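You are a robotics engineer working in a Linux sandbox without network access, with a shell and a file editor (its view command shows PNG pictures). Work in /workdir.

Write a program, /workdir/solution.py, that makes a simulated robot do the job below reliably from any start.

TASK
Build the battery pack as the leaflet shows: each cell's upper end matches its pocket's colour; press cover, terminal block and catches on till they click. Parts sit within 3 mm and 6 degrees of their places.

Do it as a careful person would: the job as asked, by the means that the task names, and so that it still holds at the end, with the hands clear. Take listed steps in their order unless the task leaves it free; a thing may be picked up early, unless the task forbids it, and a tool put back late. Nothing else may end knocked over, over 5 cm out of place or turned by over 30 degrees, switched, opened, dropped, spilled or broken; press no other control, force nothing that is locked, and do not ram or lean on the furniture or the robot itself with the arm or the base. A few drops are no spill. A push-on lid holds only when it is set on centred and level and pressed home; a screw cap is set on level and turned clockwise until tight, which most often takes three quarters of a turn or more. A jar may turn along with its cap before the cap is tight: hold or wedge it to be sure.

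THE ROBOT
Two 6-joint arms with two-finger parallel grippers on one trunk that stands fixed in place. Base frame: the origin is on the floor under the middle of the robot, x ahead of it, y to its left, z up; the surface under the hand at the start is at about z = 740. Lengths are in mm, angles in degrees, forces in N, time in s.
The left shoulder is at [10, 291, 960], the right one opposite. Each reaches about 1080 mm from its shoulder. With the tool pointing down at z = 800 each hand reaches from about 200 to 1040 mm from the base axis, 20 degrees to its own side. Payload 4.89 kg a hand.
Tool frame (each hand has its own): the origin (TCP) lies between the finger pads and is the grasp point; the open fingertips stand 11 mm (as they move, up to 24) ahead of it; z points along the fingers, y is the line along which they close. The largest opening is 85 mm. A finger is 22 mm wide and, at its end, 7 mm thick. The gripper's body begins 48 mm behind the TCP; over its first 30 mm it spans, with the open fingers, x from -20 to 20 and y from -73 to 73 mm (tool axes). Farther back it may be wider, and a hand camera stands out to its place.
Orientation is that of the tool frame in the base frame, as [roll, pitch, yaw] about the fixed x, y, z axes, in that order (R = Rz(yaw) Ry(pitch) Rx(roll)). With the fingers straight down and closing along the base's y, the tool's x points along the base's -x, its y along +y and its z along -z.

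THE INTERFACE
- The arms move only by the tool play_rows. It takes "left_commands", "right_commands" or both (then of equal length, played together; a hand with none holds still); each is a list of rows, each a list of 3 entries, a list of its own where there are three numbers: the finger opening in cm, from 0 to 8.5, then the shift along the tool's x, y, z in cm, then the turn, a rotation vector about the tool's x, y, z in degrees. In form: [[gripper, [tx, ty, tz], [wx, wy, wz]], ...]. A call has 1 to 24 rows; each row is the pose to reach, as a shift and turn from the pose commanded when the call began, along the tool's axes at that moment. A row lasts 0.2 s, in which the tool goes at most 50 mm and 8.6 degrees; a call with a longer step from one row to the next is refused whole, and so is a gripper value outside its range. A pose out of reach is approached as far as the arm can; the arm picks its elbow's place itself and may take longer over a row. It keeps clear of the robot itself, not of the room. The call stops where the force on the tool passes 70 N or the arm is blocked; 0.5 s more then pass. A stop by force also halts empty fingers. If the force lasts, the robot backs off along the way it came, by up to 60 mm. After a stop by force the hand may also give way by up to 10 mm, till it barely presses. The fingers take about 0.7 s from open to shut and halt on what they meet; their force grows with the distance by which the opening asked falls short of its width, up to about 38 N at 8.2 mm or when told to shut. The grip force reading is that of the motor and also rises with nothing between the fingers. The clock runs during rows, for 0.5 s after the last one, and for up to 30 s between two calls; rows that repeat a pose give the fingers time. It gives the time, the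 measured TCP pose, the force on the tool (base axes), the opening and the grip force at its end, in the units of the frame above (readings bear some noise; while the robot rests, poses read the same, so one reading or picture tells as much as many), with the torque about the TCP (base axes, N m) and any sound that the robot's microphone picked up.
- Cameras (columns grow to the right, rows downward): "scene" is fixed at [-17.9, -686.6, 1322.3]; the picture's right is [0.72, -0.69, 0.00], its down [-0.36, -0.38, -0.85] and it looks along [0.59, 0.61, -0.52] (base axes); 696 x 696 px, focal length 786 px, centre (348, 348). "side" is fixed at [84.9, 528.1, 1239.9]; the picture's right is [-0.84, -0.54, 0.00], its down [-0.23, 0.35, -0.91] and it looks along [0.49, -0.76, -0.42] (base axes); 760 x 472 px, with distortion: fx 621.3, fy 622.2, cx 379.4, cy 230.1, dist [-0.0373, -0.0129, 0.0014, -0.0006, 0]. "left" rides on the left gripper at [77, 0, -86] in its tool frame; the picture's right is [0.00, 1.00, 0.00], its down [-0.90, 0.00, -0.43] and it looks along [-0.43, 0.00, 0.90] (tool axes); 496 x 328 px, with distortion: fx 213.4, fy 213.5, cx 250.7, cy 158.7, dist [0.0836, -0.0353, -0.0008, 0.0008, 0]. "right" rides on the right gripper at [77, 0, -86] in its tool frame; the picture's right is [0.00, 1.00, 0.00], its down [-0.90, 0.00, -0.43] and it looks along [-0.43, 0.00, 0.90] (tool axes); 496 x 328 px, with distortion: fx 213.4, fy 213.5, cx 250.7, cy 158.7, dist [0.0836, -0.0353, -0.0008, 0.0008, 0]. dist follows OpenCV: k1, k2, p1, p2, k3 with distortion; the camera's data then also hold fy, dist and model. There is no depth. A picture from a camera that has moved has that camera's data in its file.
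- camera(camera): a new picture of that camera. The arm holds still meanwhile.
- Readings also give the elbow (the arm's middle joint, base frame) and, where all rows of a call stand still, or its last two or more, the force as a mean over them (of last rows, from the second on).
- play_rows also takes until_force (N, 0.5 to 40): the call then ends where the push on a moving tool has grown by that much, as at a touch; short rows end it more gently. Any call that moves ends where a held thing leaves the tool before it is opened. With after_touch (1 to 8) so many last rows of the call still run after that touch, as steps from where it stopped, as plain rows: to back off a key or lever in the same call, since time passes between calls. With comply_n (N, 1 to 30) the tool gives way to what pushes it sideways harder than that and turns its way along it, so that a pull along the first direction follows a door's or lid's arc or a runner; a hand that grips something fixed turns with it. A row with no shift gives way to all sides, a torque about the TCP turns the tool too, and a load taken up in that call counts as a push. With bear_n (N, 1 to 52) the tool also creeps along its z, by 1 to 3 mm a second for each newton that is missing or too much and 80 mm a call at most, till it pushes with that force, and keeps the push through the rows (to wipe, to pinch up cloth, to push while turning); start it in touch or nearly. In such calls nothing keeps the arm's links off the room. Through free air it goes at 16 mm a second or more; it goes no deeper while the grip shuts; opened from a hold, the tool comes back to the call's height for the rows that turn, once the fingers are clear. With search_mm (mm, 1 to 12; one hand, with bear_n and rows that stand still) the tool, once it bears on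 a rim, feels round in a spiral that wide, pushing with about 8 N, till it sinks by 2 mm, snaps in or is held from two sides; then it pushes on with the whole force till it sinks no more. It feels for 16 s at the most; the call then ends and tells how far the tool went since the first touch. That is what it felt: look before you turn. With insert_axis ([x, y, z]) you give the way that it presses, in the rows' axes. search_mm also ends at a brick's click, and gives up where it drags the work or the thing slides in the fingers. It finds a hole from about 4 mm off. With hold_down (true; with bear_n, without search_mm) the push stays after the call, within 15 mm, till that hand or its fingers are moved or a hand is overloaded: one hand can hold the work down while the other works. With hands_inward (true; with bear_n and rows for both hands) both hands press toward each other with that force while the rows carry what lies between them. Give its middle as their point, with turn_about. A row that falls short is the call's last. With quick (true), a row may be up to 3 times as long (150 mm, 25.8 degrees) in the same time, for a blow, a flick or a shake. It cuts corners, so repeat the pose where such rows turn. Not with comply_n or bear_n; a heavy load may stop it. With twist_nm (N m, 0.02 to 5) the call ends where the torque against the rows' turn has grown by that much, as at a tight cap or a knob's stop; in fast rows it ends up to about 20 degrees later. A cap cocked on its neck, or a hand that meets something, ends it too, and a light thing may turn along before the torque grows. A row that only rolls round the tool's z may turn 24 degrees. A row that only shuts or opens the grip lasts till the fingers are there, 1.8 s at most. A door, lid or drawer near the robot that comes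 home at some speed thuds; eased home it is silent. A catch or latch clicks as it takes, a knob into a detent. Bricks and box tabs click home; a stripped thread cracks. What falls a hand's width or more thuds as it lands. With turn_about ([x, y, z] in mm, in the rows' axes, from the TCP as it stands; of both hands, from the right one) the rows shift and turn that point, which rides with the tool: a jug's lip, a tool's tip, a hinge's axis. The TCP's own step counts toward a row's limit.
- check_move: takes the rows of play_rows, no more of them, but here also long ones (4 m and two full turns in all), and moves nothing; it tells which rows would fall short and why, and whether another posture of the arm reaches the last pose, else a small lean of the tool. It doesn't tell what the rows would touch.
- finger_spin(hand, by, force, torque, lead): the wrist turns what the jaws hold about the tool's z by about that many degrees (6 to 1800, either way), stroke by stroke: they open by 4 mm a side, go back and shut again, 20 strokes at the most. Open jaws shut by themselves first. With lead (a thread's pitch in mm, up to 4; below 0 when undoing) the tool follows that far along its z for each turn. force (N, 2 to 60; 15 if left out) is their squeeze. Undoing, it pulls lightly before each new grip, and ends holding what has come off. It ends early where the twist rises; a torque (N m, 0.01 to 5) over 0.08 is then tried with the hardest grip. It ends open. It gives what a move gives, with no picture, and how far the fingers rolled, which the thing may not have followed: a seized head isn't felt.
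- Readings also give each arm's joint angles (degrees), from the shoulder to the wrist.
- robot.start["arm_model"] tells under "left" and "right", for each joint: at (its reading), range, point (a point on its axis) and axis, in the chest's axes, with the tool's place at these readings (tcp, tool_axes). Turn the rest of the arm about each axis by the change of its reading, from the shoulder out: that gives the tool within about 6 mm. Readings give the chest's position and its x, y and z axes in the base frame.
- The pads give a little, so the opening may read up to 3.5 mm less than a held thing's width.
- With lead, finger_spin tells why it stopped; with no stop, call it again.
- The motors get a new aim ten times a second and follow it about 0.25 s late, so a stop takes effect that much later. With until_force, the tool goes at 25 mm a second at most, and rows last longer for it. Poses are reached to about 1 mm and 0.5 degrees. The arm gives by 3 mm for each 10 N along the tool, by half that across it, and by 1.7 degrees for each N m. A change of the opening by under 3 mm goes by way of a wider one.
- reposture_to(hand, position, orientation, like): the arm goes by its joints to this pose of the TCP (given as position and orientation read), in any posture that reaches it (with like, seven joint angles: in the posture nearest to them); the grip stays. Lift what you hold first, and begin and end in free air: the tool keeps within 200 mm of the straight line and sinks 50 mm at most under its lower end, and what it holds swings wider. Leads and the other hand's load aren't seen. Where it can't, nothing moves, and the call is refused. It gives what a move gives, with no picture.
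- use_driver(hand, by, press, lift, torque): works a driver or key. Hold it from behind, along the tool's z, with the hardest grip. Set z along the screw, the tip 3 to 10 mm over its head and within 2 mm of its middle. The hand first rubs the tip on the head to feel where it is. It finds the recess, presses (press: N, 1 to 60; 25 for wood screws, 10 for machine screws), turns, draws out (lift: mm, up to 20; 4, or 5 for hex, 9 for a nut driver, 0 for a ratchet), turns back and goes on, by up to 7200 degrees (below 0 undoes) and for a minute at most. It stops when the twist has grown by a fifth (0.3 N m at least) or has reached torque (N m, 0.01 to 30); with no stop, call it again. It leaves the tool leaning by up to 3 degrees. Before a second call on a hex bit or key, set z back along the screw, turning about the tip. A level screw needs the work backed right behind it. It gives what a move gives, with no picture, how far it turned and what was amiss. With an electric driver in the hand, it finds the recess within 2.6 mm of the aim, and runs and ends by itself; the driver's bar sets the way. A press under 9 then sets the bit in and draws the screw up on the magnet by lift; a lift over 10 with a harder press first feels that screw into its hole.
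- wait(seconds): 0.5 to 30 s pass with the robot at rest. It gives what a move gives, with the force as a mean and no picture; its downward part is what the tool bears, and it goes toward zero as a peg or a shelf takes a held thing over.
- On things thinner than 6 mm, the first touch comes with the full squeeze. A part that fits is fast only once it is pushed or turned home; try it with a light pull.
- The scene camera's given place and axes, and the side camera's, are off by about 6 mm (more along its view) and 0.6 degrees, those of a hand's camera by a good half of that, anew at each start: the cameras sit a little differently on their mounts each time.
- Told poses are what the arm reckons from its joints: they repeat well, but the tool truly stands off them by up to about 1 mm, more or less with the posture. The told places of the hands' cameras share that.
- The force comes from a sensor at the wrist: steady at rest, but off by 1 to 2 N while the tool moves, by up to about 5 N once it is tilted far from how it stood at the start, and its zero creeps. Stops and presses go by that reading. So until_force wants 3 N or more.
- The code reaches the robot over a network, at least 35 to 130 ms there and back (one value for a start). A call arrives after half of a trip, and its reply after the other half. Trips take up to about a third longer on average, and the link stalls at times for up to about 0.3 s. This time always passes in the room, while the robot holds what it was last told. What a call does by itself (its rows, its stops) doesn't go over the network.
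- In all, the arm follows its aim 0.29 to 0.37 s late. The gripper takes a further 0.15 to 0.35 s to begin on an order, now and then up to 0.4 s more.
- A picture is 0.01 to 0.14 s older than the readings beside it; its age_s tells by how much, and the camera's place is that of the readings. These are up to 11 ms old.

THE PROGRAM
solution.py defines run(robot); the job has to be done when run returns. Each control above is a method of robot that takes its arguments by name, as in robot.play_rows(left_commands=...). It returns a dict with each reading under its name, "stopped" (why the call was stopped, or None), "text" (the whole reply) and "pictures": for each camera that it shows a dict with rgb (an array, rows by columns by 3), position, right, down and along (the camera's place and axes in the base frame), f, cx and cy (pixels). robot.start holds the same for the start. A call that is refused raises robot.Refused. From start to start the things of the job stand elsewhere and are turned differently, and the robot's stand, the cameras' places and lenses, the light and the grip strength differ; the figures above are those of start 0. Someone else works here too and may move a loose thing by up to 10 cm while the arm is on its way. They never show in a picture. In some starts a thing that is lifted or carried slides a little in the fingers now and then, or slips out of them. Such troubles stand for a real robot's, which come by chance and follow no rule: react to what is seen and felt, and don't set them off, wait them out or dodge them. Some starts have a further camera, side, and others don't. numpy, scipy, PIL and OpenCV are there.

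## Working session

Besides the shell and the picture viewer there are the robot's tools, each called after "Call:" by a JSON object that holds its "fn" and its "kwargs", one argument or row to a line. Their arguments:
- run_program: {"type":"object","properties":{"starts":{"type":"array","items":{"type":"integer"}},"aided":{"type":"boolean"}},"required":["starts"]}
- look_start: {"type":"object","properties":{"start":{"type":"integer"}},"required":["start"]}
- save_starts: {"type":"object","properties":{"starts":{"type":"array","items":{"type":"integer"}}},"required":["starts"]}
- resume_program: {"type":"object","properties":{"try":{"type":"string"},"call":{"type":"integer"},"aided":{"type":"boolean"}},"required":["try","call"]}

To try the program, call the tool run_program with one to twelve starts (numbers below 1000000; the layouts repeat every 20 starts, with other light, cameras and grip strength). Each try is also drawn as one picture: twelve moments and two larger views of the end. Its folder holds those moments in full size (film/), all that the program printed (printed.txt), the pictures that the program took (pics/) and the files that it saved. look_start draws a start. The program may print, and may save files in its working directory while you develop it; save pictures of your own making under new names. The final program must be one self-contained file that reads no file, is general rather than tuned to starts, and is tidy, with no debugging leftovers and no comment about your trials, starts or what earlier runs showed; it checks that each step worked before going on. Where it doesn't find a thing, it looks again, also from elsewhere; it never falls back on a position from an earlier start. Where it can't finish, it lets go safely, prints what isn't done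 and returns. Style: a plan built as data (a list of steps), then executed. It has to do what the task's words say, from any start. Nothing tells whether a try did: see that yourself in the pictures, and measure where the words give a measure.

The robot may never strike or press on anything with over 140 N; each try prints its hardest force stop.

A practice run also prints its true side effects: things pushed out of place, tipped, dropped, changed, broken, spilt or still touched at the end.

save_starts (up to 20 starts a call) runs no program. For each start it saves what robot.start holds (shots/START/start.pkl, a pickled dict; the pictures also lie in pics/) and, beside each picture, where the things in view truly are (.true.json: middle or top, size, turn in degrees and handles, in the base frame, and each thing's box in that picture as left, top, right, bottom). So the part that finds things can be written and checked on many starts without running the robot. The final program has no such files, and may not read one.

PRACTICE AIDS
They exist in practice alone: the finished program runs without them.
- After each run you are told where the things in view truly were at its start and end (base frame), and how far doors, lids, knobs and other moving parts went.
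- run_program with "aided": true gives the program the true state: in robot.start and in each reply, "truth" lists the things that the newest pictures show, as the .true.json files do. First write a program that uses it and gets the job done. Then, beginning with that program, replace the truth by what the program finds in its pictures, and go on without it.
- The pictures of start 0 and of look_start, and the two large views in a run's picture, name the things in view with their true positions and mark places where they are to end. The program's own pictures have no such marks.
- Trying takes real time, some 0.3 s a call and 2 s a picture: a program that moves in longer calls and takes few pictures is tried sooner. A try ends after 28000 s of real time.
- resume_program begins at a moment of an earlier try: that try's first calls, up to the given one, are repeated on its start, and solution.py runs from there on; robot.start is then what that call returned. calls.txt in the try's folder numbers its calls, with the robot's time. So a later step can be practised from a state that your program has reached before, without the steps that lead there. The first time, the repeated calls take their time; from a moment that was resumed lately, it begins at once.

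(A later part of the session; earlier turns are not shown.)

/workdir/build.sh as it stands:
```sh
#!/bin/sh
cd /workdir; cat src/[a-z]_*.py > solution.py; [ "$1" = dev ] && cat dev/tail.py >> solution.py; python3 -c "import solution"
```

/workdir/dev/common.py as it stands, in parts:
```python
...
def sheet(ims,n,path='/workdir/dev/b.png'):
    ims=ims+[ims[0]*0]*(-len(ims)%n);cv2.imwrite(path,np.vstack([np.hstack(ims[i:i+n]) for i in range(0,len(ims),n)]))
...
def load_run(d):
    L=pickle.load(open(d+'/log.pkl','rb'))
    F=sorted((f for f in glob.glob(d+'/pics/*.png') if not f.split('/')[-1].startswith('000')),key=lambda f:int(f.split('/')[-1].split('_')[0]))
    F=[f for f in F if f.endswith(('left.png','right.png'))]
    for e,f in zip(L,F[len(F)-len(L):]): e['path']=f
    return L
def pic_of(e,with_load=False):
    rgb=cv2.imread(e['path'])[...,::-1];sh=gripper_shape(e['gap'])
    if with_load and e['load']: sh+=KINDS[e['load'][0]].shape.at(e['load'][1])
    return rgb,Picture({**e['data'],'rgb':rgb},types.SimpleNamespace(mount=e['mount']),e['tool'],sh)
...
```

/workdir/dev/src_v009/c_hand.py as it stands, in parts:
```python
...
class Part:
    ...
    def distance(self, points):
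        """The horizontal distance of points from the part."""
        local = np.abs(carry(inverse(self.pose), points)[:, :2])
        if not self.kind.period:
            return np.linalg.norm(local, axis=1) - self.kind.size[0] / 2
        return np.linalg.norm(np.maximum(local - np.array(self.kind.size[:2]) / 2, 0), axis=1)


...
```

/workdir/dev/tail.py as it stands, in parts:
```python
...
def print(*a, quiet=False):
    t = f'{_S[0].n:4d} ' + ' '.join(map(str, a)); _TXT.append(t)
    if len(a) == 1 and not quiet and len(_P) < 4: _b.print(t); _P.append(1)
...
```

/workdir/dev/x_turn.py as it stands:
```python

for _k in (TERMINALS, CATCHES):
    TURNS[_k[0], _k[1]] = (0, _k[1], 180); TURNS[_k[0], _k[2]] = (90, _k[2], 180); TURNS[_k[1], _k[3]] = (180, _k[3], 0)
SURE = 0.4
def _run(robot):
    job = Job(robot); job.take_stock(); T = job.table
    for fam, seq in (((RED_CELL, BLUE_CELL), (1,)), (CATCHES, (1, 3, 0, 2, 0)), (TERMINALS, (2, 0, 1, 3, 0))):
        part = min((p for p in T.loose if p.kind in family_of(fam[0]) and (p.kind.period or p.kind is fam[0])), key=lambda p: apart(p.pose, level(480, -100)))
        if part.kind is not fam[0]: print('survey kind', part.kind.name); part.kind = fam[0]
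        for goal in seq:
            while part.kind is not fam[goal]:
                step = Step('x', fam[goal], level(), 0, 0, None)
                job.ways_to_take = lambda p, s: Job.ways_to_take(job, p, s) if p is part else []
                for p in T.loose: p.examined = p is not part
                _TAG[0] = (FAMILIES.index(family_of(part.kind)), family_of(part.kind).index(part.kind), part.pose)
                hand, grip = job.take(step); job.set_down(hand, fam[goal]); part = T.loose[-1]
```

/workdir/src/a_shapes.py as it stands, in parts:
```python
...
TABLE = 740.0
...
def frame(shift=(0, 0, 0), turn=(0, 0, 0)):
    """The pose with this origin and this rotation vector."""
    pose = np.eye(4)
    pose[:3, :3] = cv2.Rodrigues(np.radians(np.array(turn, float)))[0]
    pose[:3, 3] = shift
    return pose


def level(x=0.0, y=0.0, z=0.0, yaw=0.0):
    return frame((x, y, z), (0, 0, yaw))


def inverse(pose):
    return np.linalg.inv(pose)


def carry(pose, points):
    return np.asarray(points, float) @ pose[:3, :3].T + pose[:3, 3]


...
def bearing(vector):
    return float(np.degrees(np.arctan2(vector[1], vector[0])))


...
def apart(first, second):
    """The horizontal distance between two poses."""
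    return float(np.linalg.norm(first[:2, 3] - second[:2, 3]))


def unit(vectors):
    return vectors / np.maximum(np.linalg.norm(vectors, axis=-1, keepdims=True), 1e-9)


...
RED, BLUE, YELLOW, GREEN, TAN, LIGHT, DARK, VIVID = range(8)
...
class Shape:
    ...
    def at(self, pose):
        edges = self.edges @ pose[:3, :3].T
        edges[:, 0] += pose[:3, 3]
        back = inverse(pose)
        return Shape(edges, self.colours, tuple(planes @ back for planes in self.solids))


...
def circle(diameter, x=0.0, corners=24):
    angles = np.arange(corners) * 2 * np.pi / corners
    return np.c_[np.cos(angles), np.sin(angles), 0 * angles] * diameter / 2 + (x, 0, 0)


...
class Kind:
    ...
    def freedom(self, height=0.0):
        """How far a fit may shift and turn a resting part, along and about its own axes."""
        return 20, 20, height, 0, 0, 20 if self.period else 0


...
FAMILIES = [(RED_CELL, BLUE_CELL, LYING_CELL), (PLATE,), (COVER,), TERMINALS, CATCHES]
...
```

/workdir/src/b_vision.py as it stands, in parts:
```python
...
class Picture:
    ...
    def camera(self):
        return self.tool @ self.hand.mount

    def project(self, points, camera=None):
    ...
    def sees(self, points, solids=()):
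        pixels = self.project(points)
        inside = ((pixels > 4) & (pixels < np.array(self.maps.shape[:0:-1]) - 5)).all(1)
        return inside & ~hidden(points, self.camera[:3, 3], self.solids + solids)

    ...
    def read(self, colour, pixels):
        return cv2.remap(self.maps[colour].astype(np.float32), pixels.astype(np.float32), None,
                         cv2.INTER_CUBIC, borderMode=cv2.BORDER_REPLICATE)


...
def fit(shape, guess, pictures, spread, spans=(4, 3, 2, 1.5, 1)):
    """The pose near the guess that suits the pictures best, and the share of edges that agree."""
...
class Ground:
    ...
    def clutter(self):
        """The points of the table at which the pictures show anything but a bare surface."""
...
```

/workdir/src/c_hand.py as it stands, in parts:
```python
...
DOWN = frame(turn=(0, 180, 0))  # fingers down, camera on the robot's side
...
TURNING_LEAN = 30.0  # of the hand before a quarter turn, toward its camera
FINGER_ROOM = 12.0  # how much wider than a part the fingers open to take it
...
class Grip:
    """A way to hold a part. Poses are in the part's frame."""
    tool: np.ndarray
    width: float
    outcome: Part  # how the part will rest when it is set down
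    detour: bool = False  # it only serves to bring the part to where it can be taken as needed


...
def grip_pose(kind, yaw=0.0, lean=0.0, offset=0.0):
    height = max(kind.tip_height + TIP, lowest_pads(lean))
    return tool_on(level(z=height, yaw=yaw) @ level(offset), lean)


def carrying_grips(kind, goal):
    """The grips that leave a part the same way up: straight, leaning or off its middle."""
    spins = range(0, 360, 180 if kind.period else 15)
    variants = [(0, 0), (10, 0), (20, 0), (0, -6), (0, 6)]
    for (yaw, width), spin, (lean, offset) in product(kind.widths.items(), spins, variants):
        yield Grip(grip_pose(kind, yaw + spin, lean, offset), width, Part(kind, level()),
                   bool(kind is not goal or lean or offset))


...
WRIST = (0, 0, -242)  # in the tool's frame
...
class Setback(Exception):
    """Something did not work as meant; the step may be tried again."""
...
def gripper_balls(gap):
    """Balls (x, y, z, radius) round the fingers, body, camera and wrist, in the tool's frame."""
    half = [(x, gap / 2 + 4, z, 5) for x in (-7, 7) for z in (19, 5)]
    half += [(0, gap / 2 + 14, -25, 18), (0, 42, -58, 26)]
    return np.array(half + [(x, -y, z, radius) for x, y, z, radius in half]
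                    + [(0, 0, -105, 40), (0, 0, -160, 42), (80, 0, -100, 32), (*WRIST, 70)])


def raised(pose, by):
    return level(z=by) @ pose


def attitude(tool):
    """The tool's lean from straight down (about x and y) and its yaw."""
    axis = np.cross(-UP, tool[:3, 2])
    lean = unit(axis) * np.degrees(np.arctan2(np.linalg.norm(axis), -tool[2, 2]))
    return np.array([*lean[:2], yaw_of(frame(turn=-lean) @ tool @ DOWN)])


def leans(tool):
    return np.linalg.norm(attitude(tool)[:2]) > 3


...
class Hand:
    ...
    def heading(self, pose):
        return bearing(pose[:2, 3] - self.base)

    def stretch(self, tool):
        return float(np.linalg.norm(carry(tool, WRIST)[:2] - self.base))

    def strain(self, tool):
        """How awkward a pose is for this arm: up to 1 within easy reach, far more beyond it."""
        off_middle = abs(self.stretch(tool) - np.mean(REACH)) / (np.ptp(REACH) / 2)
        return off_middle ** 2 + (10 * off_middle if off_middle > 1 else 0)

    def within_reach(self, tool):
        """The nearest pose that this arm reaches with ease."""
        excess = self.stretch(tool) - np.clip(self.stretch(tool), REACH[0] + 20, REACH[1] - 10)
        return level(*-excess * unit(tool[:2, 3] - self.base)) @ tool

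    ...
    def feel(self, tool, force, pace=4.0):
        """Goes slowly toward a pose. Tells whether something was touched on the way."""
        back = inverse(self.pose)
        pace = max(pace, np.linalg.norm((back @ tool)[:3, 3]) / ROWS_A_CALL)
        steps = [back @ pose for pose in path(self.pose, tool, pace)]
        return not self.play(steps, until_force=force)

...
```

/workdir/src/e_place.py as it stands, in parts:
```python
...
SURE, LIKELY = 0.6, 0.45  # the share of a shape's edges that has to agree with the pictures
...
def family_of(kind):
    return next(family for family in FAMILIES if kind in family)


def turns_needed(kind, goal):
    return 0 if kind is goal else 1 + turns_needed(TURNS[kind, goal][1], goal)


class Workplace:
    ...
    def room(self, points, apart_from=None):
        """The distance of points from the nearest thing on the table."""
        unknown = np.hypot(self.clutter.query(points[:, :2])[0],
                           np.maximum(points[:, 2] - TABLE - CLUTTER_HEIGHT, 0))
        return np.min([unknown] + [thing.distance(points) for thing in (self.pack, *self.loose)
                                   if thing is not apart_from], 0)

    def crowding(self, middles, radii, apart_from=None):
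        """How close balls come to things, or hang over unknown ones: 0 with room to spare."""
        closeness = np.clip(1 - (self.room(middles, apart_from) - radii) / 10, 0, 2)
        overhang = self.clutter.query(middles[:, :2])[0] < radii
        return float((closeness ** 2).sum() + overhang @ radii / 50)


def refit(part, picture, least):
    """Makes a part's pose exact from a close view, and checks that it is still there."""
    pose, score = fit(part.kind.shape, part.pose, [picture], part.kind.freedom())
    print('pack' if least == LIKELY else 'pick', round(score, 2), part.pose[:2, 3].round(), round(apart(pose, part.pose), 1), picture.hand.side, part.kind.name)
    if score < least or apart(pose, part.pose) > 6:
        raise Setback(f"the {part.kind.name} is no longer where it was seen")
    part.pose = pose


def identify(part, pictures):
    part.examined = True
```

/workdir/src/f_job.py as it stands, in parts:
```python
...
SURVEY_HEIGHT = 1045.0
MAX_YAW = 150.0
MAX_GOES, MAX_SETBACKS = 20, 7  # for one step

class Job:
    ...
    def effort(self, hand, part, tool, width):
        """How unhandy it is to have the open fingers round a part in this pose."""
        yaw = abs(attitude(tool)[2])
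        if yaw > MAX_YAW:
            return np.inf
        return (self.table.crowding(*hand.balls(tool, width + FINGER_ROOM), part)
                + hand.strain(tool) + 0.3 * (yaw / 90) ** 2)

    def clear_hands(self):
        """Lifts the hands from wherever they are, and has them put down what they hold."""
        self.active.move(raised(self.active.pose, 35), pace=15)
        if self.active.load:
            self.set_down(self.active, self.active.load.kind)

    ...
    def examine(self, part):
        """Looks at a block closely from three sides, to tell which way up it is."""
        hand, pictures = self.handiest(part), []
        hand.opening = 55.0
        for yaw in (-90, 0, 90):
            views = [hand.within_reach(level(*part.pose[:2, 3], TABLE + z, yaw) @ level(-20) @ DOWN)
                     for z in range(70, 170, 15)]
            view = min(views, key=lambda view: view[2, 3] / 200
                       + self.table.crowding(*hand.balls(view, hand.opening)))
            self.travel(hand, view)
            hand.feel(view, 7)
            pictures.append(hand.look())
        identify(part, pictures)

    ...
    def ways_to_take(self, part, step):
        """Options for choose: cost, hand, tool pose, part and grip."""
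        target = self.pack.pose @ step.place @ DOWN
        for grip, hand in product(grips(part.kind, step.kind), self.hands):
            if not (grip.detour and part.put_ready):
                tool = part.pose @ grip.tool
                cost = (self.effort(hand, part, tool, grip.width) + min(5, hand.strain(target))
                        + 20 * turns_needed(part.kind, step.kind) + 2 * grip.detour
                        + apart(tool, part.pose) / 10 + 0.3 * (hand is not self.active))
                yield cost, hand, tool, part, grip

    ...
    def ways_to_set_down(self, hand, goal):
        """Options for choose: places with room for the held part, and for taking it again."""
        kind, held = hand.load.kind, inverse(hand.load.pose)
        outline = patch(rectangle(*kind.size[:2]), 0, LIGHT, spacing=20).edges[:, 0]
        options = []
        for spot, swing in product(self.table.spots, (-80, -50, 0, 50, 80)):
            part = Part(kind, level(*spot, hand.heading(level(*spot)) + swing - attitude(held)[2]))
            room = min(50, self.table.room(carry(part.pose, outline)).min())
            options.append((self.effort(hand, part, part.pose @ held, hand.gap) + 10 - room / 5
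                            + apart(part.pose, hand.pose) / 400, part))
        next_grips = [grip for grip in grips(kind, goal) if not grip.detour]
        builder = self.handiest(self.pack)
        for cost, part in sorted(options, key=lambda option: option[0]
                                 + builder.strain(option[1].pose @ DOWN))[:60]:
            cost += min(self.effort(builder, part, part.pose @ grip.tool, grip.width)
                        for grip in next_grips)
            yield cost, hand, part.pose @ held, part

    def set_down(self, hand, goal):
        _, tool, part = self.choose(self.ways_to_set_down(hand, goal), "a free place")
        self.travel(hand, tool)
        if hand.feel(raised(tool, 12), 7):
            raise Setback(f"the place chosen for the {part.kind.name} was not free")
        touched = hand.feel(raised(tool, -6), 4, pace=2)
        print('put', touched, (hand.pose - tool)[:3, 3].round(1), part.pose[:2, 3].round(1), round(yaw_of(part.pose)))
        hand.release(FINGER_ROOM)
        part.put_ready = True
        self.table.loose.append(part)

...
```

```bash
cd /workdir
grep -v -E "found|extra" runs/011_start7/log.txt | cut -c1-150 | head -60; echo; grep -v -E "found|extra" runs/011_start18/log.txt | cut -c1-150| head -70
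cat > dev/moved.py <<'EOF'
# prints when things moved without being near the TCP
import sys,pickle,numpy as np
for d in sys.argv[1:]:
    C=pickle.load(open(d+'/calls.pkl','rb'));seen={}
    for c in C:
        if c['name']!='camera' or not c.get('truth'): continue
        for t in c['truth']:
            p=np.array(t['centre']);k=[q for q in seen if q[0]==t['name'] and np.linalg.norm(p-q[1])<10]
            for q in k:
                if np.linalg.norm(p-q[1])>0.9 and t['foot_top_z'][0]<742: print(d,t['name'],q[1],'->',p,'between',seen[q],c['n'])
                del seen[q]
            seen[t['name'],tuple(t['centre'])]=c['n']
EOF
python3 dev/moved.py runs/011*
```

```text
  48 chose the part 43.74 right [592.  -1. 780.] [ 26.  15. 120.]
  50 pick 0.97 [585.  11.] 1.0 right cell, red end up
  56 chose a free place 7.17 right [ 459. -181.  765.] [-57. -19. 109.]
  60 put True [0.4 0.1 0.1] [ 464.9 -198.1] 109
  63 chose the part 22.8 right [ 469. -211.  770.] [ 28.  10. 109.]
  65 pick 0.79 [ 465. -198.] 3.4 right cell on its side
  71 chose a free place 5.29 right [ 362. -109.  775.] [ 32.  51. -32.]
  75 put True [0.2 0.  0.4] [345.7 -99.2] -32
  88 chose the part 23.83 right [620. -30. 768.] [-0. -0. -5.]
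  90 pick 1.0 [620. -30.] 1.0 right catch
  96 chose a free place 4.91 right [478. 110. 768.] [ 0. -0. 52.]
  99 put True [-0.  -0.2  0.1] [477.6 109.6] 142
 112 chose the part 24.25 right [491.  99. 770.] [ 19.  24. 142.]
 114 pick 0.96 [478. 110.] 0.4 right catch
 120 chose a free place 8.22 right [ 458. -179.  764.] [-57. -19. 109.]
 124 put True [ 0.1  0.3 -0.9] [ 464.9 -198.1] -71
 137 chose the part 23.01 right [ 470. -213.  770.] [ 28.  10. 109.]
 139 pick 0.92 [ 465. -198.] 0.3 right catch on its side
 145 chose a free place 7.44 right [ 458. -178.  765.] [-57. -19. 109.]
 149 put True [-0.   0.3 -0.7] [ 464.9 -198.1] 109
 162 chose the part 43.14 right [ 470. -214.  770.] [ 28.  10. 109.]
 164 pick 1.0 [ 465. -198.] 0.4 right catch upside down
 170 chose a free place 6.83 right [ 458. -179.  764.] [-57. -19. 109.]
 173 put True [-0.2  0.1 -0.7] [ 464.9 -198.1] 109
 186 chose the part 23.01 right [ 470. -213.  770.] [ 28.  10. 109.]
 188 pick 1.0 [ 465. -198.] 0.4 right catch on its side
 194 chose a free place 7.57 right [ 458. -178.  765.] [-57. -19. 109.]
 198 put True [-0.1 -0.7 -0.5] [ 464.9 -198.1] 109
 212 chose the part 24.99 left [ 452. -203.  770.] [ 10. -28.  19.]
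 215 pick 1.0 [ 465. -198.] 0.9 left catch
 221 chose a free place 7.58 left [ 450. -212.  767.] [  41.  -44. -137.]
 225 put True [ 0.  -0.3 -0.2] [ 464.9 -198.1] 43
 237 chose the part 23.42 left [ 453. -209.  772.] [ 21. -22.  43.]
 239 pick 1.0 [ 465. -198.] 0.6 left catch on its side
 245 chose a free place 7.82 left [ 451. -211.  764.] [  41.  -44. -137.]
 250 put True [ 0.2  0.1 -0.5] [ 464.9 -198.1] 133
 264 chose the part 22.4 right [ 675. -245.  769.] [ -0. -10.  -2.]
 266 pick 0.85 [ 678. -245.] 1.4 right terminal block
 272 chose a free place 4.29 right [600.  -7. 769.] [ -7.  -7. -43.]
 275 put True [-0.2  0.   0.1] [602.4  -9.3] 47
 287 chose the part 23.27 right [592.   0. 770.] [-20. -22. -43.]
 290 pick 0.73 [602.  -9.] 1.0 right terminal block
 296    > right hand would fall short: row 16 (row 16: joint 3 at its end (1 is at the shoulder); short by 10.0 mm and 1.0 degrees; another posture of
 297 chose a free place 9.22 right [500. 119. 766.] [-59. -10.  99.]
 301 put True [0.  0.7 3.3] [503.9  96.9] -81
 314 chose the part 23.89 right [501. 114. 770.] [-30.  -5. -81.]
 317 pick 0.18 [504.  97.] 3.9 right terminal block on its side
 317 Traceback (most recent call last):
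  File "solution.py", line 1328, in run
    try: _run(_S[0])
         ~~~~^^^^^^^
  File "solution.py", line 1347, in _run
    hand, grip = job.take(step); job.set_down(hand, fam[goal]); part = T.loose[-1]
                 ~~~~~~~~^^^^^^
  File "solution.py", line 1142, in take
    refit(part, hand.look(), SURE)
    ~~~~~^^^^^^^^^^^^^^^^^^^^^^^^^
  File "solution.py", line 963, in refit
    raise Setback(f"the {part.kind.name} is no longer where it was seen")
<run_path>.Setback: the terminal block on its side is no longer where it was seen

  51 chose the part 43.79 right [516. -30. 794.] [  -7.    7. -135.]
  54 pick 0.97 [514. -33.] 1.0 right cell, red end up
  60    > right hand would fall short: row 15, 16, 17, 18, 19 (row 15: joint 6 at its end (1 is at the shoulder); short by 10.0 mm and 181.0 degrees; 
  61 chose a free place 2.57 right [479. 179. 794.] [ -4.  -9. -25.]
  65 put True [ 0.4 -0.2  0.2] [481.  177.9] 110
  68 chose the part 41.9 right [468. 173. 780.] [ 10. -28.  20.]
  70 pick 0.97 [481. 178.] 0.7 right cell, red end up
  76 chose a free place 8.79 right [535.  76. 765.] [-60.  -5.  95.]
  80 put True [ 0.2 -0.1 -0.2] [536.7  58. ] 95
  83 chose the part 22.76 right [538.  44. 770.] [30.  3. 95.]
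  85 pick 0.85 [537.  58.] 0.4 right cell on its side
  91 chose a free place 5.09 right [553.  41. 775.] [-60.  -2.  92.]
  95 put True [ 0.4 -0.2  8.2] [553.6  22.2] 92
 108 chose the part 22.31 right [427. 130. 770.] [-20. -22. -42.]
 111 pick 1.0 [439. 119.] 0.2 right catch
 117 chose a free place 5.85 right [437. 107. 764.] [-49.  35.  54.]
 121 put True [-0.5 -0.2  0.6] [424.6  89.7] -126
 134 chose the part 25.4 right [415.  77. 770.] [ 24. -17.  54.]
 136 pick 1.0 [425.  90.] 0.4 right catch on its side
 142 chose a free place 5.78 right [437. 108. 764.] [-49.  35.  54.]
 146 put True [-0.  -0.1  1.1] [424.6  89.7] 54
 159    > right hand would fall short: row 14, 15, 16, 17, 18, 19, 20 (row 14: joint 6 at its end (1 is at the shoulder); short by 1.0 mm and 41.0 deg
 160 chose the part 45.5 right [415.  76. 770.] [ 24. -17.  54.]
 162 pick 1.0 [425.  90.] 0.3 right catch upside down
 168 chose a free place 5.98 right [436. 106. 765.] [-49.  35.  54.]
 171 put True [ 0.4  0.6 -0.1] [424.6  89.7] 54
 184 chose the part 25.4 right [415.  77. 770.] [ 24. -17.  54.]
 186 pick 1.0 [425.  90.] 1.2 right catch on its side
 192 chose a free place 5.77 right [437. 108. 764.] [-49.  35.  54.]
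 196 put True [ 0.3  0.2 -0.5] [424.6  89.7] 54
 209 chose the part 23.65 right [413.  98. 770.] [-17. -24. -36.]
 212 pick 1.0 [425.  90.] 0.7 right catch
 218 chose a free place 5.14 right [436. 106. 767.] [-49.  35.  54.]
 222 put True [ 0.1 -0.1  0. ] [424.6  89.7] -126
 235    > right hand would fall short: row 14, 15, 16, 17, 18, 19, 20 (row 14: joint 6 at its end (1 is at the shoulder); short by 1.0 mm and 41.0 deg
 237 chose the part 29.32 left [434. 102. 772.] [ -24.   17. -126.]
 239 pick 1.0 [425.  90.] 0.4 left catch on its side
 245 chose a free place 5.12 left [449. 164. 764.] [  56.  -22. -111.]
 249 put True [0.1 0.  0.1] [455.6 180.8] 159
 262 chose the part 23.59 right [588.  75. 767.] [ 0. -0. 24.]
 265 pick 0.92 [593.  77.] 0.6 right terminal block
 271 chose a free place 5.09 right [465. 290. 767.] [  0.   0. 141.]
 274 put True [-0.2 -0.3 -0.1] [460.5 293.9] 141
 287 chose the part 22.64 right [452. 283. 770.] [ 23. -19.  51.]
 289 pick 0.92 [461. 294.] 0.8 right terminal block
 295 chose a free place 6.4 right [438. 108. 765.] [-49.  35.  54.]
 299 put True [-0.1 -0.   0.3] [424.6  89.7] -126
 312    > right hand would fall short: row 14, 15, 16, 17, 18, 19, 20 (row 14: joint 6 at its end (1 is at the shoulder); short by 1.0 mm and 41.0 deg
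 314 chose the part 29.71 left [435. 104. 770.] [ -24.   17. -126.]
 316 pick 0.8 [425.  90.] 0.5 left terminal block on its side
 322 chose a free place 5.72 left [434. 288. 765.] [ 60.  -7. -97.]
 326 put True [-0.1  0.4 12.9] [435.9 307.2] 173
 339 chose the part 31.31 right [422. 309. 770.] [ -3. -30.  -7.]
 342 pick 0.93 [436. 307.] 1.7 right terminal block
 348 chose a free place 5.86 right [438. 108. 768.] [-49.  35.  54.]
 352 put True [-0.   0.3 -0.1] [424.6  89.7] -126
 365 chose the part 25.55 right [415.  76. 773.] [ 24. -17.  54.]
 367 pick 0.91 [425.  90.] 1.3 right terminal block on its side
 373 chose a free place 6.18 right [436. 105. 765.] [-49.  35.  54.]
 376 put True [ 0.1 -0.3 -0.2] [424.6  89.7] 54
 389    > right hand would fall short: row 10, 11, 12, 13, 14 (row 10: joint 6 at its end (1 is at the shoulder); short by 1.0 mm and 40.0 degrees; an
 390 chose the part 45.22 right [416.  78. 770.] [ 24. -17.  54.]
 392 pick 0.97 [425.  90.] 1.7 right terminal block upside down
 398 chose a free place 5.54 right [437. 107. 768.] [-49.  35.  54.]
 402 put True [-0.4  0.1 -0.4] [424.6  89.7] 54
 415 chose the part 25.55 right [415.  76. 773.] [ 24. -17.  54.]
 417 pick 0.96 [425.  90.] 0.2 right terminal block on its side
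 423 chose a free place 6.21 right [435. 105. 764.] [-49.  35.  54.]
 426 put True [0.1 0.4 0.3] [424.6  89.7] 54
 428 cpu 38
runs/011_start18 battery cell (564.0, 156.0, 761.0) -> [565. 157. 761.] between 85 101
runs/011_start18 release catch (424.0, 90.0, 748.0) -> [424.  90. 749.] between 136 152
runs/011_start18 release catch (424.0, 90.0, 749.0) -> [425.  90. 748.] between 162 177
runs/011_start18 release catch (425.0, 90.0, 748.0) -> [425.  90. 749.] between 186 202
runs/011_start18 release catch (425.0, 90.0, 749.0) -> [424.  90. 753.] between 212 228
runs/011_start18 terminal block (424.0, 90.0, 751.0) -> [425.  91. 754.] between 316 358
runs/011_start18 terminal block (425.0, 91.0, 754.0) -> [425.  91. 747.] between 367 382
runs/011_start18 terminal block (425.0, 91.0, 747.0) -> [424.  90. 754.] between 392 408
runs/011_start7 release catch (465.0, -198.0, 748.0) -> [ 465. -199.  749.] between 188 204
runs/011_start7 release catch (465.0, -199.0, 749.0) -> [ 465. -198.  753.] between 215 230
runs/011_start7 release catch (465.0, -198.0, 753.0) -> [ 465. -198.  749.] between 239 257
runs/011_start7 battery cell (499.0, 256.0, 761.0) -> [500. 259. 761.] between 290 307
```

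```bash
cd /workdir && cat > dev/v3.py <<'EOF'
exec(open('/workdir/dev/common.py').read())
cands=[]
for s in range(20):
    st=pickle.load(open(f'/workdir/shots/{s}/start.pkl','rb'))
    for cam in ('scene','side'):
        if cam not in st['pictures']: continue
        d=st['pictures'][cam];R=np.array([d['right'],d['down'],d['along']]);P=np.array(d['position'])
        for side in ('left','right'):
            T=frame(st[side+'_position'],Rotation.from_euler('xyz',st[side+'_orientation'],degrees=True).as_rotvec(degrees=True))
            l=(carry(T,[(0,0,20),(0,0,-200),(100,0,-100),(-60,0,-100)])-P)@R.T;u=l[:,:2]/l[:,2:]*d['f']+(d['cx'],d['cy'])
            if (l[:,2]>0).all() and (u>0).all() and (u<d['rgb'].shape[1::-1]).all():
                v=unit(carry(inverse(T),P)-(0,0,-100));cands.append((abs(v[1]),abs(v[0]),d,R,P,T))
ims=[]
for c in sorted(cands,key=lambda c:-c[0])[:2]+sorted(cands,key=lambda c:-c[1])[:1]:
    _,_,d,R,P,T=c;k=1.6;a,b=np.meshgrid(np.arange(-130,130,1/k),np.arange(-300,40,1/k))
    pts=np.stack([a,0*a,b] if c[0]>c[1] else [0*a,a,b],-1).reshape(-1,3);l=(carry(T,pts)-P)@R.T;u=(l[:,:2]/l[:,2:]*d['f']+(d['cx'],d['cy'])).reshape(*a.shape,2).astype(np.float32)
    im=cv2.remap(((d['rgb'][...,::-1]/255.)**.55*255).astype(np.uint8),u,None,cv2.INTER_CUBIC)
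    for x in range(-100,101,50):
        for z in range(-250,1,50): cv2.drawMarker(im,(int((x+130)*k),int((z+300)*k)),(0,255,255),cv2.MARKER_CROSS,7)
    ims.append(im);print(c[:2])
sheet(ims,3)
X=[]
for d in glob.glob('/workdir/runs/011*'):
    for c in pickle.load(open(d+'/calls.pkl','rb')):
        for side,by in(('left',420),('right',-420)):
            if side+'_commands' in c['kw'] and c['name']=='play_rows':
                T=frame(c[side+'_position'],Rotation.from_euler('xyz',c[side+'_orientation'],degrees=True).as_rotvec(degrees=True))
                if not leans(T): X.append((by,attitude(T)[2]-bearing(T[:2,3]-(60,by)),c[side+'_joint angles'][6]))
X=np.array(X)
for by in(420,-420): x=X[X[:,0]==by];print(by,np.polyfit(x[:,1],x[:,2],1),(x[:,2]-x[:,1]).min(),(x[:,2]-x[:,1]).max(),x[:,2].min(),x[:,2].max())
print(st['arm_model']['right']['range'],st['arm_model']['left']['range'])
EOF
python3 dev/v3.py
```

```text
(np.float64(0.9468787834873481), np.float64(0.26396610646047275))
(np.float64(0.9463169801366267), np.float64(0.3226111965623163))
(np.float64(0.5297240516147184), np.float64(0.7958719697658975))
420 [  1.01467559 -15.50733721] -27.060518557785752 -9.869848257687497 -99.8 137.6
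-420 [ -1.00696021 -13.14474225] -191.84734084462406 337.96553853307114 -101.6 162.4
[[-170.0, 170.0], [-95.0, 112.0], [0.0, 0.0], [2.0, 164.0], [-66.0, 273.0], [-170.0, 170.0], [-175.0, 175.0]] [[-170.0, 170.0], [-95.0, 112.0], [0.0, 0.0], [2.0, 164.0], [-66.0, 273.0], [-170.0, 170.0], [-175.0, 175.0]]
```

View /workdir/dev/b.png

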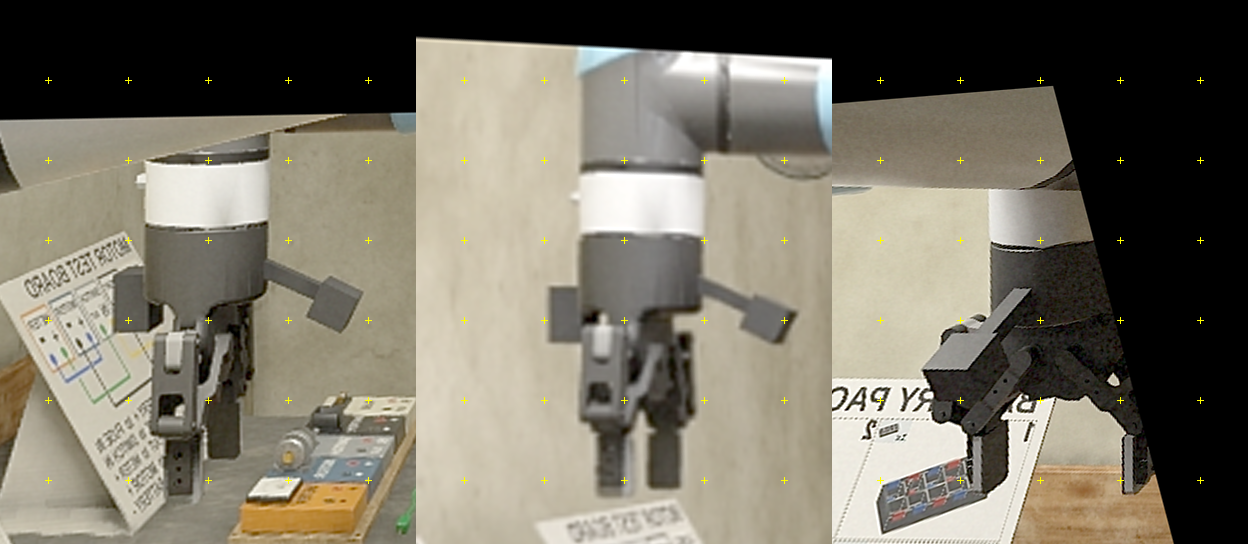

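```bash
cd /workdir && cat > dev/v4.py <<'EOF'
exec(open('/workdir/dev/common.py').read())
ims=[]
for d in sys.argv[1:]:
    L=[e for e in load_run(d) if e['by']=='examine'];seen=set()
    for i in range(0,len(L),3):
        f,k,pose=L[i]['tag']
        if (f,k) in seen: continue
        seen.add((f,k))
        for e in L[i:i+3]:
            rgb,p=pic_of(e);kind=FAMILIES[f][k];c=p.project(carry(pose,[(0,0,10)]))[0];s=3.4
            im=cv2.warpAffine(rgb[...,::-1],np.array([[s,0,80-s*c[0]],[0,s,80-s*c[1]]]),(160,160),flags=cv2.INTER_CUBIC)
            pts=carry(pose,kind.socket)
            for u in p.project(pts)[p.sees(pts,kind.shape.at(pose).solids)]: cv2.circle(im,tuple(np.round((u-c)*s+80).astype(int)),1,(0,255,0),-1)
            cv2.putText(im,f'{f}/{k}',(2,12),0,.4,(255,255,255));ims.append(im)
sheet(ims,9)
EOF
python3 dev/v4.py runs/011_start7 runs/011_start18
```

```text
(no output)
```

View /workdir/dev/b.png

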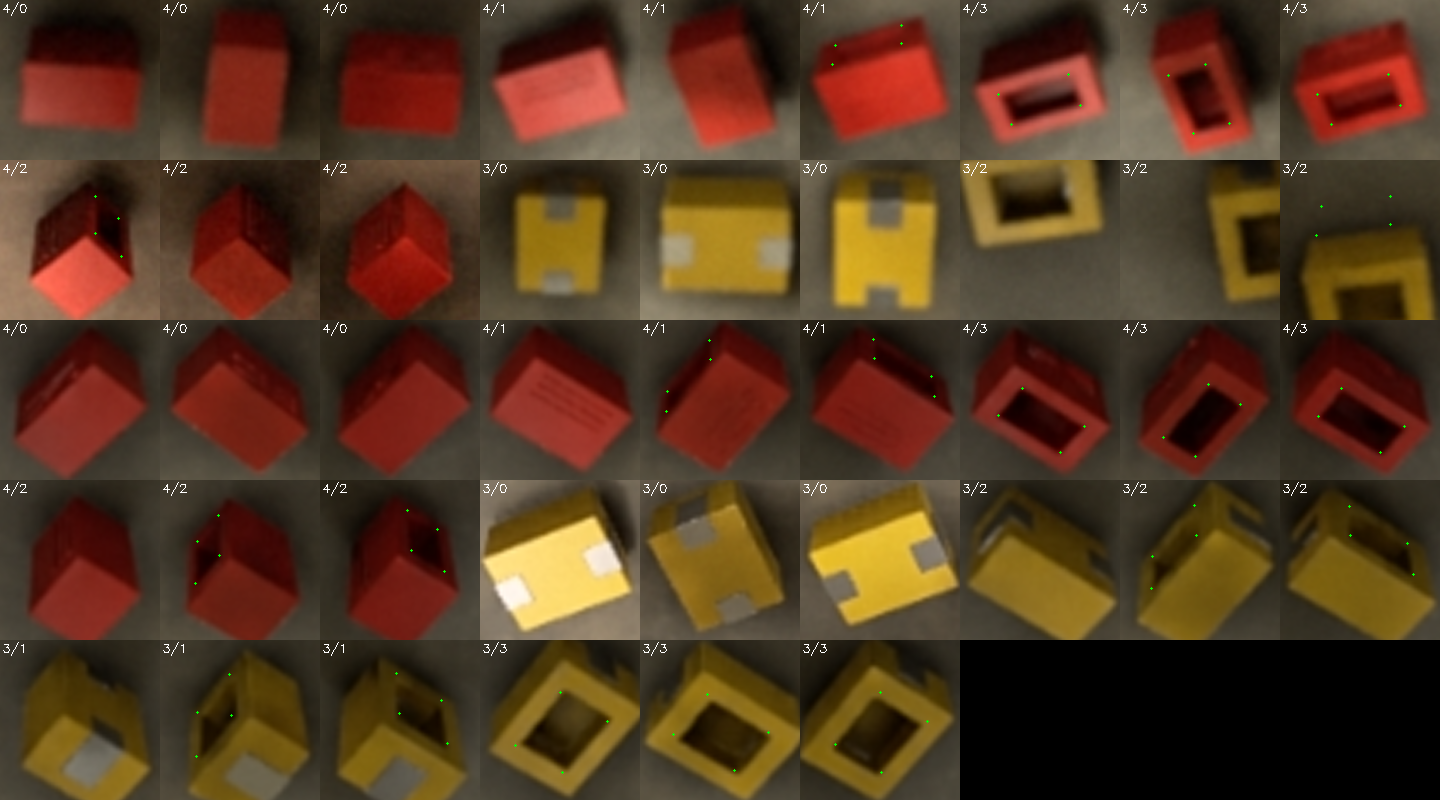

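```bash
cd /workdir && cat > dev/ed.py <<'EOF'
def ed(path, *pairs):
    path='/workdir/'+path; s=open(path).read()
    for a,b in zip(pairs[::2],pairs[1::2]):
        if isinstance(a,tuple):
            i=s.index(a[0]); j=s.index(a[1],i) if a[1] else len(s); s=s[:i]+b+s[j:]
        else:
            assert s.count(a)==1,(s.count(a),a); s=s.replace(a,b)
    open(path,'w').write(s)
EOF
python3 - <<'EOF'
import sys;sys.path.insert(0,'dev');from ed import ed
ed('src/c_hand.py',('    half = [(x, gap / 2 + 4','def raised'),'''    half = [(x, gap / 2 + 4, z, 5) for x in (-7, 7) for z in (19, 5)]
    half += [(0, gap / 2 + 14, -25, 18), (0, 42, -58, 26)]
    middle = [(0, 0, -60, 28), (0, 0, -105, 40), (-40, 0, -110, 26), (80, 0, -105, 30),
              (0, 0, -160, 44), (*WRIST, 65)]
    return np.array(half + [(x, -y, z, radius) for x, y, z, radius in half] + middle)


''',
'''    def stretch(self, tool):''','''    def can_yaw(self, tool):
        """Tells whether the last joint turns as far as this pose needs."""
        return abs(self.outward * (attitude(tool)[2] - self.heading(tool)) - 15) < 155

    def stretch(self, tool):''',
'''def leans(tool):
    return np.linalg.norm(attitude(tool)[:2]) > 3
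''','''def leans(tool, angle=3.0):
    return -tool[2, 2] < np.cos(np.radians(angle))
''',
"    detour: bool = False  # it only serves to bring the part to where it can be taken as needed",
"    detour: float = 0.0  # its cost, if it only serves to move the part to a better place",
'''        yield Grip(grip_pose(kind, yaw + spin, lean, offset), width, Part(kind, level()),
                   bool(kind is not goal or lean or offset))''',
'''        detour = 2 + lean / 20 + abs(offset) / 12 if kind is not goal or lean or offset else 0
        yield Grip(grip_pose(kind, yaw + spin, lean, offset), width, Part(kind, level()), detour)''')
ed('src/e_place.py',('    def crowding','def refit'),'''    def crowding(self, middles, radii, apart_from=None):
        """How close balls come to things: 0 with room to spare, 2 for each one that touches."""
        closeness = np.clip(1 - (self.room(middles, apart_from) - radii) / (8 + radii / 3), 0, 2)
        return 2 * (closeness ** 3).sum()

    def overhang(self, middles, radii):
        """How many balls beside or beyond the first hang over unknown things, which may be tall."""
        beyond = middles[:, 0] > middles[0, 0] - 60
        return (beyond & (self.clutter.query(middles[:, :2])[0] < radii)).sum()


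''',('def identify',None),'''def socket_shade(kind, pose, picture):
    """How clearly a picture shows a block's dark socket (up to 1) or a plain face there (-1)."""
    corners = carry(pose, kind.socket)
    middle = corners.mean(0)
    along, across = corners[0] - corners[1], corners[0] - corners[3]
    facing = unit(np.cross(across, along)) @ unit(picture.camera[:3, 3] - middle)
    inside = [middle + a * along + b * across for a, b in product((-0.3, 0, 0.3), repeat=2)]
    beside = [middle + a * along + b * across for a, b in product((-0.64, 0.64), (-0.3, 0, 0.3))]
    points = np.array(inside + beside)
    if facing < 0.25 or not picture.sees(points).all():
        return 0.0
    values = picture.read(VIVID, picture.project(points)[None])[0] + 3
    shade = 1 - np.percentile(values[:len(inside)], 25) / np.median(values[len(inside):])
    _DBG.append((round(facing, 2), round(shade, 2)))
    return facing * np.clip(shade / 0.2 - 1, -1, 1)


_DBG = []
def identify(part, pictures):
    """Tells from close views which way up a block is, and where its socket opens."""
    found = []
    for kind in family_of(part.kind):
        for yaw in range(0, kind.period, 90):
            pose, score = fit(kind.shape, part.pose @ level(yaw=yaw), pictures, kind.freedom())
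            shade = sum(socket_shade(kind, pose, picture) for picture in pictures)
            found.append((score + 0.3 * shade, kind, pose))
    print('identify', [(family_of(k).index(k), round(s, 2)) for s, k, _ in sorted(found, key=lambda item: -item[0])[:3]], part.kind.name)
    score, part.kind, part.pose = max(found, key=lambda item: item[0])
    if score < SURE:
        raise Setback(f"the {part.kind.name} is no longer where it was seen")
    part.examined = True
''')
ed('src/f_job.py',('        yaw = abs(attitude(tool)[2])\n        if yaw > MAX_YAW','    def clear_hands'),'''        yaw, turning = abs(attitude(tool)[2]), leans(tool, TURNING_LEAN - 1)
        if yaw > (150 if turning else 100) or not hand.can_yaw(tool):
            return np.inf
        balls = hand.balls(tool, width + FINGER_ROOM)
        return (self.table.crowding(*balls, part) + 4 * turning * self.table.overhang(*balls)
                + hand.strain(tool) + 0.2 * (yaw / 90) ** 2)

''','MAX_YAW = 150.0\n','',
'''                        + 20 * turns_needed(part.kind, step.kind) + 2 * grip.detour
                        + apart(tool, part.pose) / 10 + 0.3 * (hand is not self.active))''',
'''                        + 20 * turns_needed(part.kind, step.kind) + grip.detour
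                        + 0.3 * (hand is not self.active))''',
'''            views = [hand.within_reach(level(*part.pose[:2, 3], TABLE + z, yaw) @ level(-20) @ DOWN)
                     for z in range(70, 170, 15)]''',
'''            views = [hand.within_reach(level(*part.pose[:3, 3], yaw) @ level(-0.8 * z, 0, z) @ DOWN)
                     for z in range(50, 160, 15)]''',
'''            options.append((self.effort(hand, part, part.pose @ held, hand.gap) + 10 - room / 5
''','''            options.append((self.effort(hand, part, part.pose @ held, hand.gap) + 100 / (room + 1)
''',
'''        if hand.feel(raised(tool, 12), 7):
            raise Setback(''','''        if hand.feel(raised(tool, 18), 7) or hand.feel(raised(tool, 6), 5, pace=3):
            self.table.spots = [spot for spot in self.table.spots if part.distance([spot])[0] > 30]
            raise Setback(''')
EOF
cat > dev/t_ident.py <<'EOF'
exec(open('/workdir/dev/common.py').read())
for d in sys.argv[1:]:
    L=[e for e in load_run(d) if e['by']=='examine'];print('#',d)
    for i in range(0,len(L),3):
        f,k,pose=L[i]['tag'];P=[pic_of(e)[1] for e in L[i:i+3]];R=[]
        for j,kind in enumerate(FAMILIES[f]):
            for yaw in range(0,kind.period,90):
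                q,s=fit(kind.shape,pose@level(yaw=yaw),P,kind.freedom());_DBG.clear();sh=sum(socket_shade(kind,q,p) for p in P)
                R.append((s+.3*sh,j,yaw,s,list(_DBG)))
        t=[r for r in R if r[1:3]==(k,0)][0];o=max(r for r in R if r is not t)
        F=lambda r:f'{r[1]}@{r[2]:<3d} {r[0]:.2f} box {r[3]:.2f} '+' '.join(f'{a:.1f}:{b:.2f}' for a,b in r[4]).ljust(28)
        print(f,F(t),'|',F(o),'' if t[0]>o[0]+.1 else '<<<')
EOF
python3 dev/t_ident.py runs/011*
```

```text
# runs/011_start18
4 0@0   0.99 box 0.99                              | 1@180 0.55 box 0.60 0.3:0.10                     
4 1@0   1.00 box 0.99 0.3:0.17 0.4:0.23            | 1@180 0.88 box 0.97 0.4:0.05                     
4 3@0   1.72 box 0.98 0.8:0.65 0.8:0.81 0.8:0.74   | 0@0   0.98 box 0.98                              
4 1@0   0.98 box 0.99 0.4:0.17                     | 1@180 0.82 box 0.99 0.3:0.04 0.4:0.01            
4 0@0   0.99 box 0.99                              | 3@90  0.68 box 0.23 0.8:0.60 0.8:0.23 0.8:0.34   
4 2@0   1.16 box 0.96 0.3:0.37 0.4:0.53            | 2@180 0.87 box 0.96 0.4:0.05                     
3 0@0   0.86 box 0.86                              | 0@90  0.47 box 0.47                              
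3 0@0   0.77 box 0.77                              | 0@90  0.46 box 0.46                              
3 2@0   1.04 box 0.88 0.3:0.29 0.4:0.44            | 2@180 0.77 box 0.88 0.4:-0.44                    
3 0@0   0.93 box 0.93                              | 0@90  0.47 box 0.47                              
3 1@0   1.09 box 0.87 0.3:0.46 0.4:0.56            | 1@180 0.75 box 0.86 0.4:-0.79                    
3 3@0   1.64 box 0.90 0.8:0.65 0.8:0.68 0.8:0.72   | 3@90  1.20 box 0.45 0.8:0.57 0.8:0.57 0.8:0.63   
3 1@0   1.00 box 0.89 0.4:0.39                     | 1@180 0.68 box 0.89 0.3:-0.69 0.4:-0.78          
# runs/011_start7
4 0@0   0.89 box 0.89                              | 3@90  0.71 box 0.35 0.8:0.43 0.8:0.50 0.8:0.09   
4 0@0   0.86 box 0.86                              | 3@90  0.75 box 0.36 0.8:0.44 0.8:0.45 0.8:0.13   
4 1@0   0.78 box 0.85 0.5:0.09                     | 1@180 0.87 box 0.86 0.5:0.22                     <<<
4 3@0   1.64 box 0.90 0.8:0.66 0.8:0.63 0.8:0.46   | 0@0   0.90 box 0.90                              
4 1@0   0.98 box 0.84 0.5:0.62                     | 1@180 0.74 box 0.84 0.5:0.06                     
4 0@0   0.88 box 0.88                              | 1@0   0.52 box 0.53 0.5:0.18                     
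4 2@0   1.07 box 0.96 0.3:0.66                     | 2@180 0.74 box 0.93 0.3:0.02 0.3:0.00            
3 0@0   0.78 box 0.78                              | 0@90  0.50 box 0.50                              
3 0@0   0.75 box 0.75                              | 0@90  0.38 box 0.38                              
3 2@0   0.03 box 0.13 0.5:0.06                     | 3@0   0.94 box 0.19 0.8:0.48 0.8:0.50 0.8:0.55   <<<
```

```bash
cd /workdir && python3 - <<'EOF'
import sys;sys.path.insert(0,'dev');from ed import ed
ed('src/e_place.py',"found.append((score + 0.3 * shade, kind, pose))","found.append((score * (1 + 0.1 * np.clip(shade, -1, 1)), kind, pose))")
ed('src/f_job.py',"        part.put_ready = True\n","        part.put_ready, part.examined = True, part.kind is not goal\n")
EOF
cat > dev/judge.py <<'EOF'
# judges aided runs from the last truth of each thing
import sys,glob,json,os
for d in sys.argv[1:]: print(d, sorted(os.listdir(d)))
EOF
python3 dev/judge.py runs/011_start7; ./build.sh dev
```

```text
runs/011_start7 ['calls.pkl', 'calls.txt', 'film', 'film.png', 'log.pkl', 'log.txt', 'pics', 'printed.txt', 'solution.py']
```

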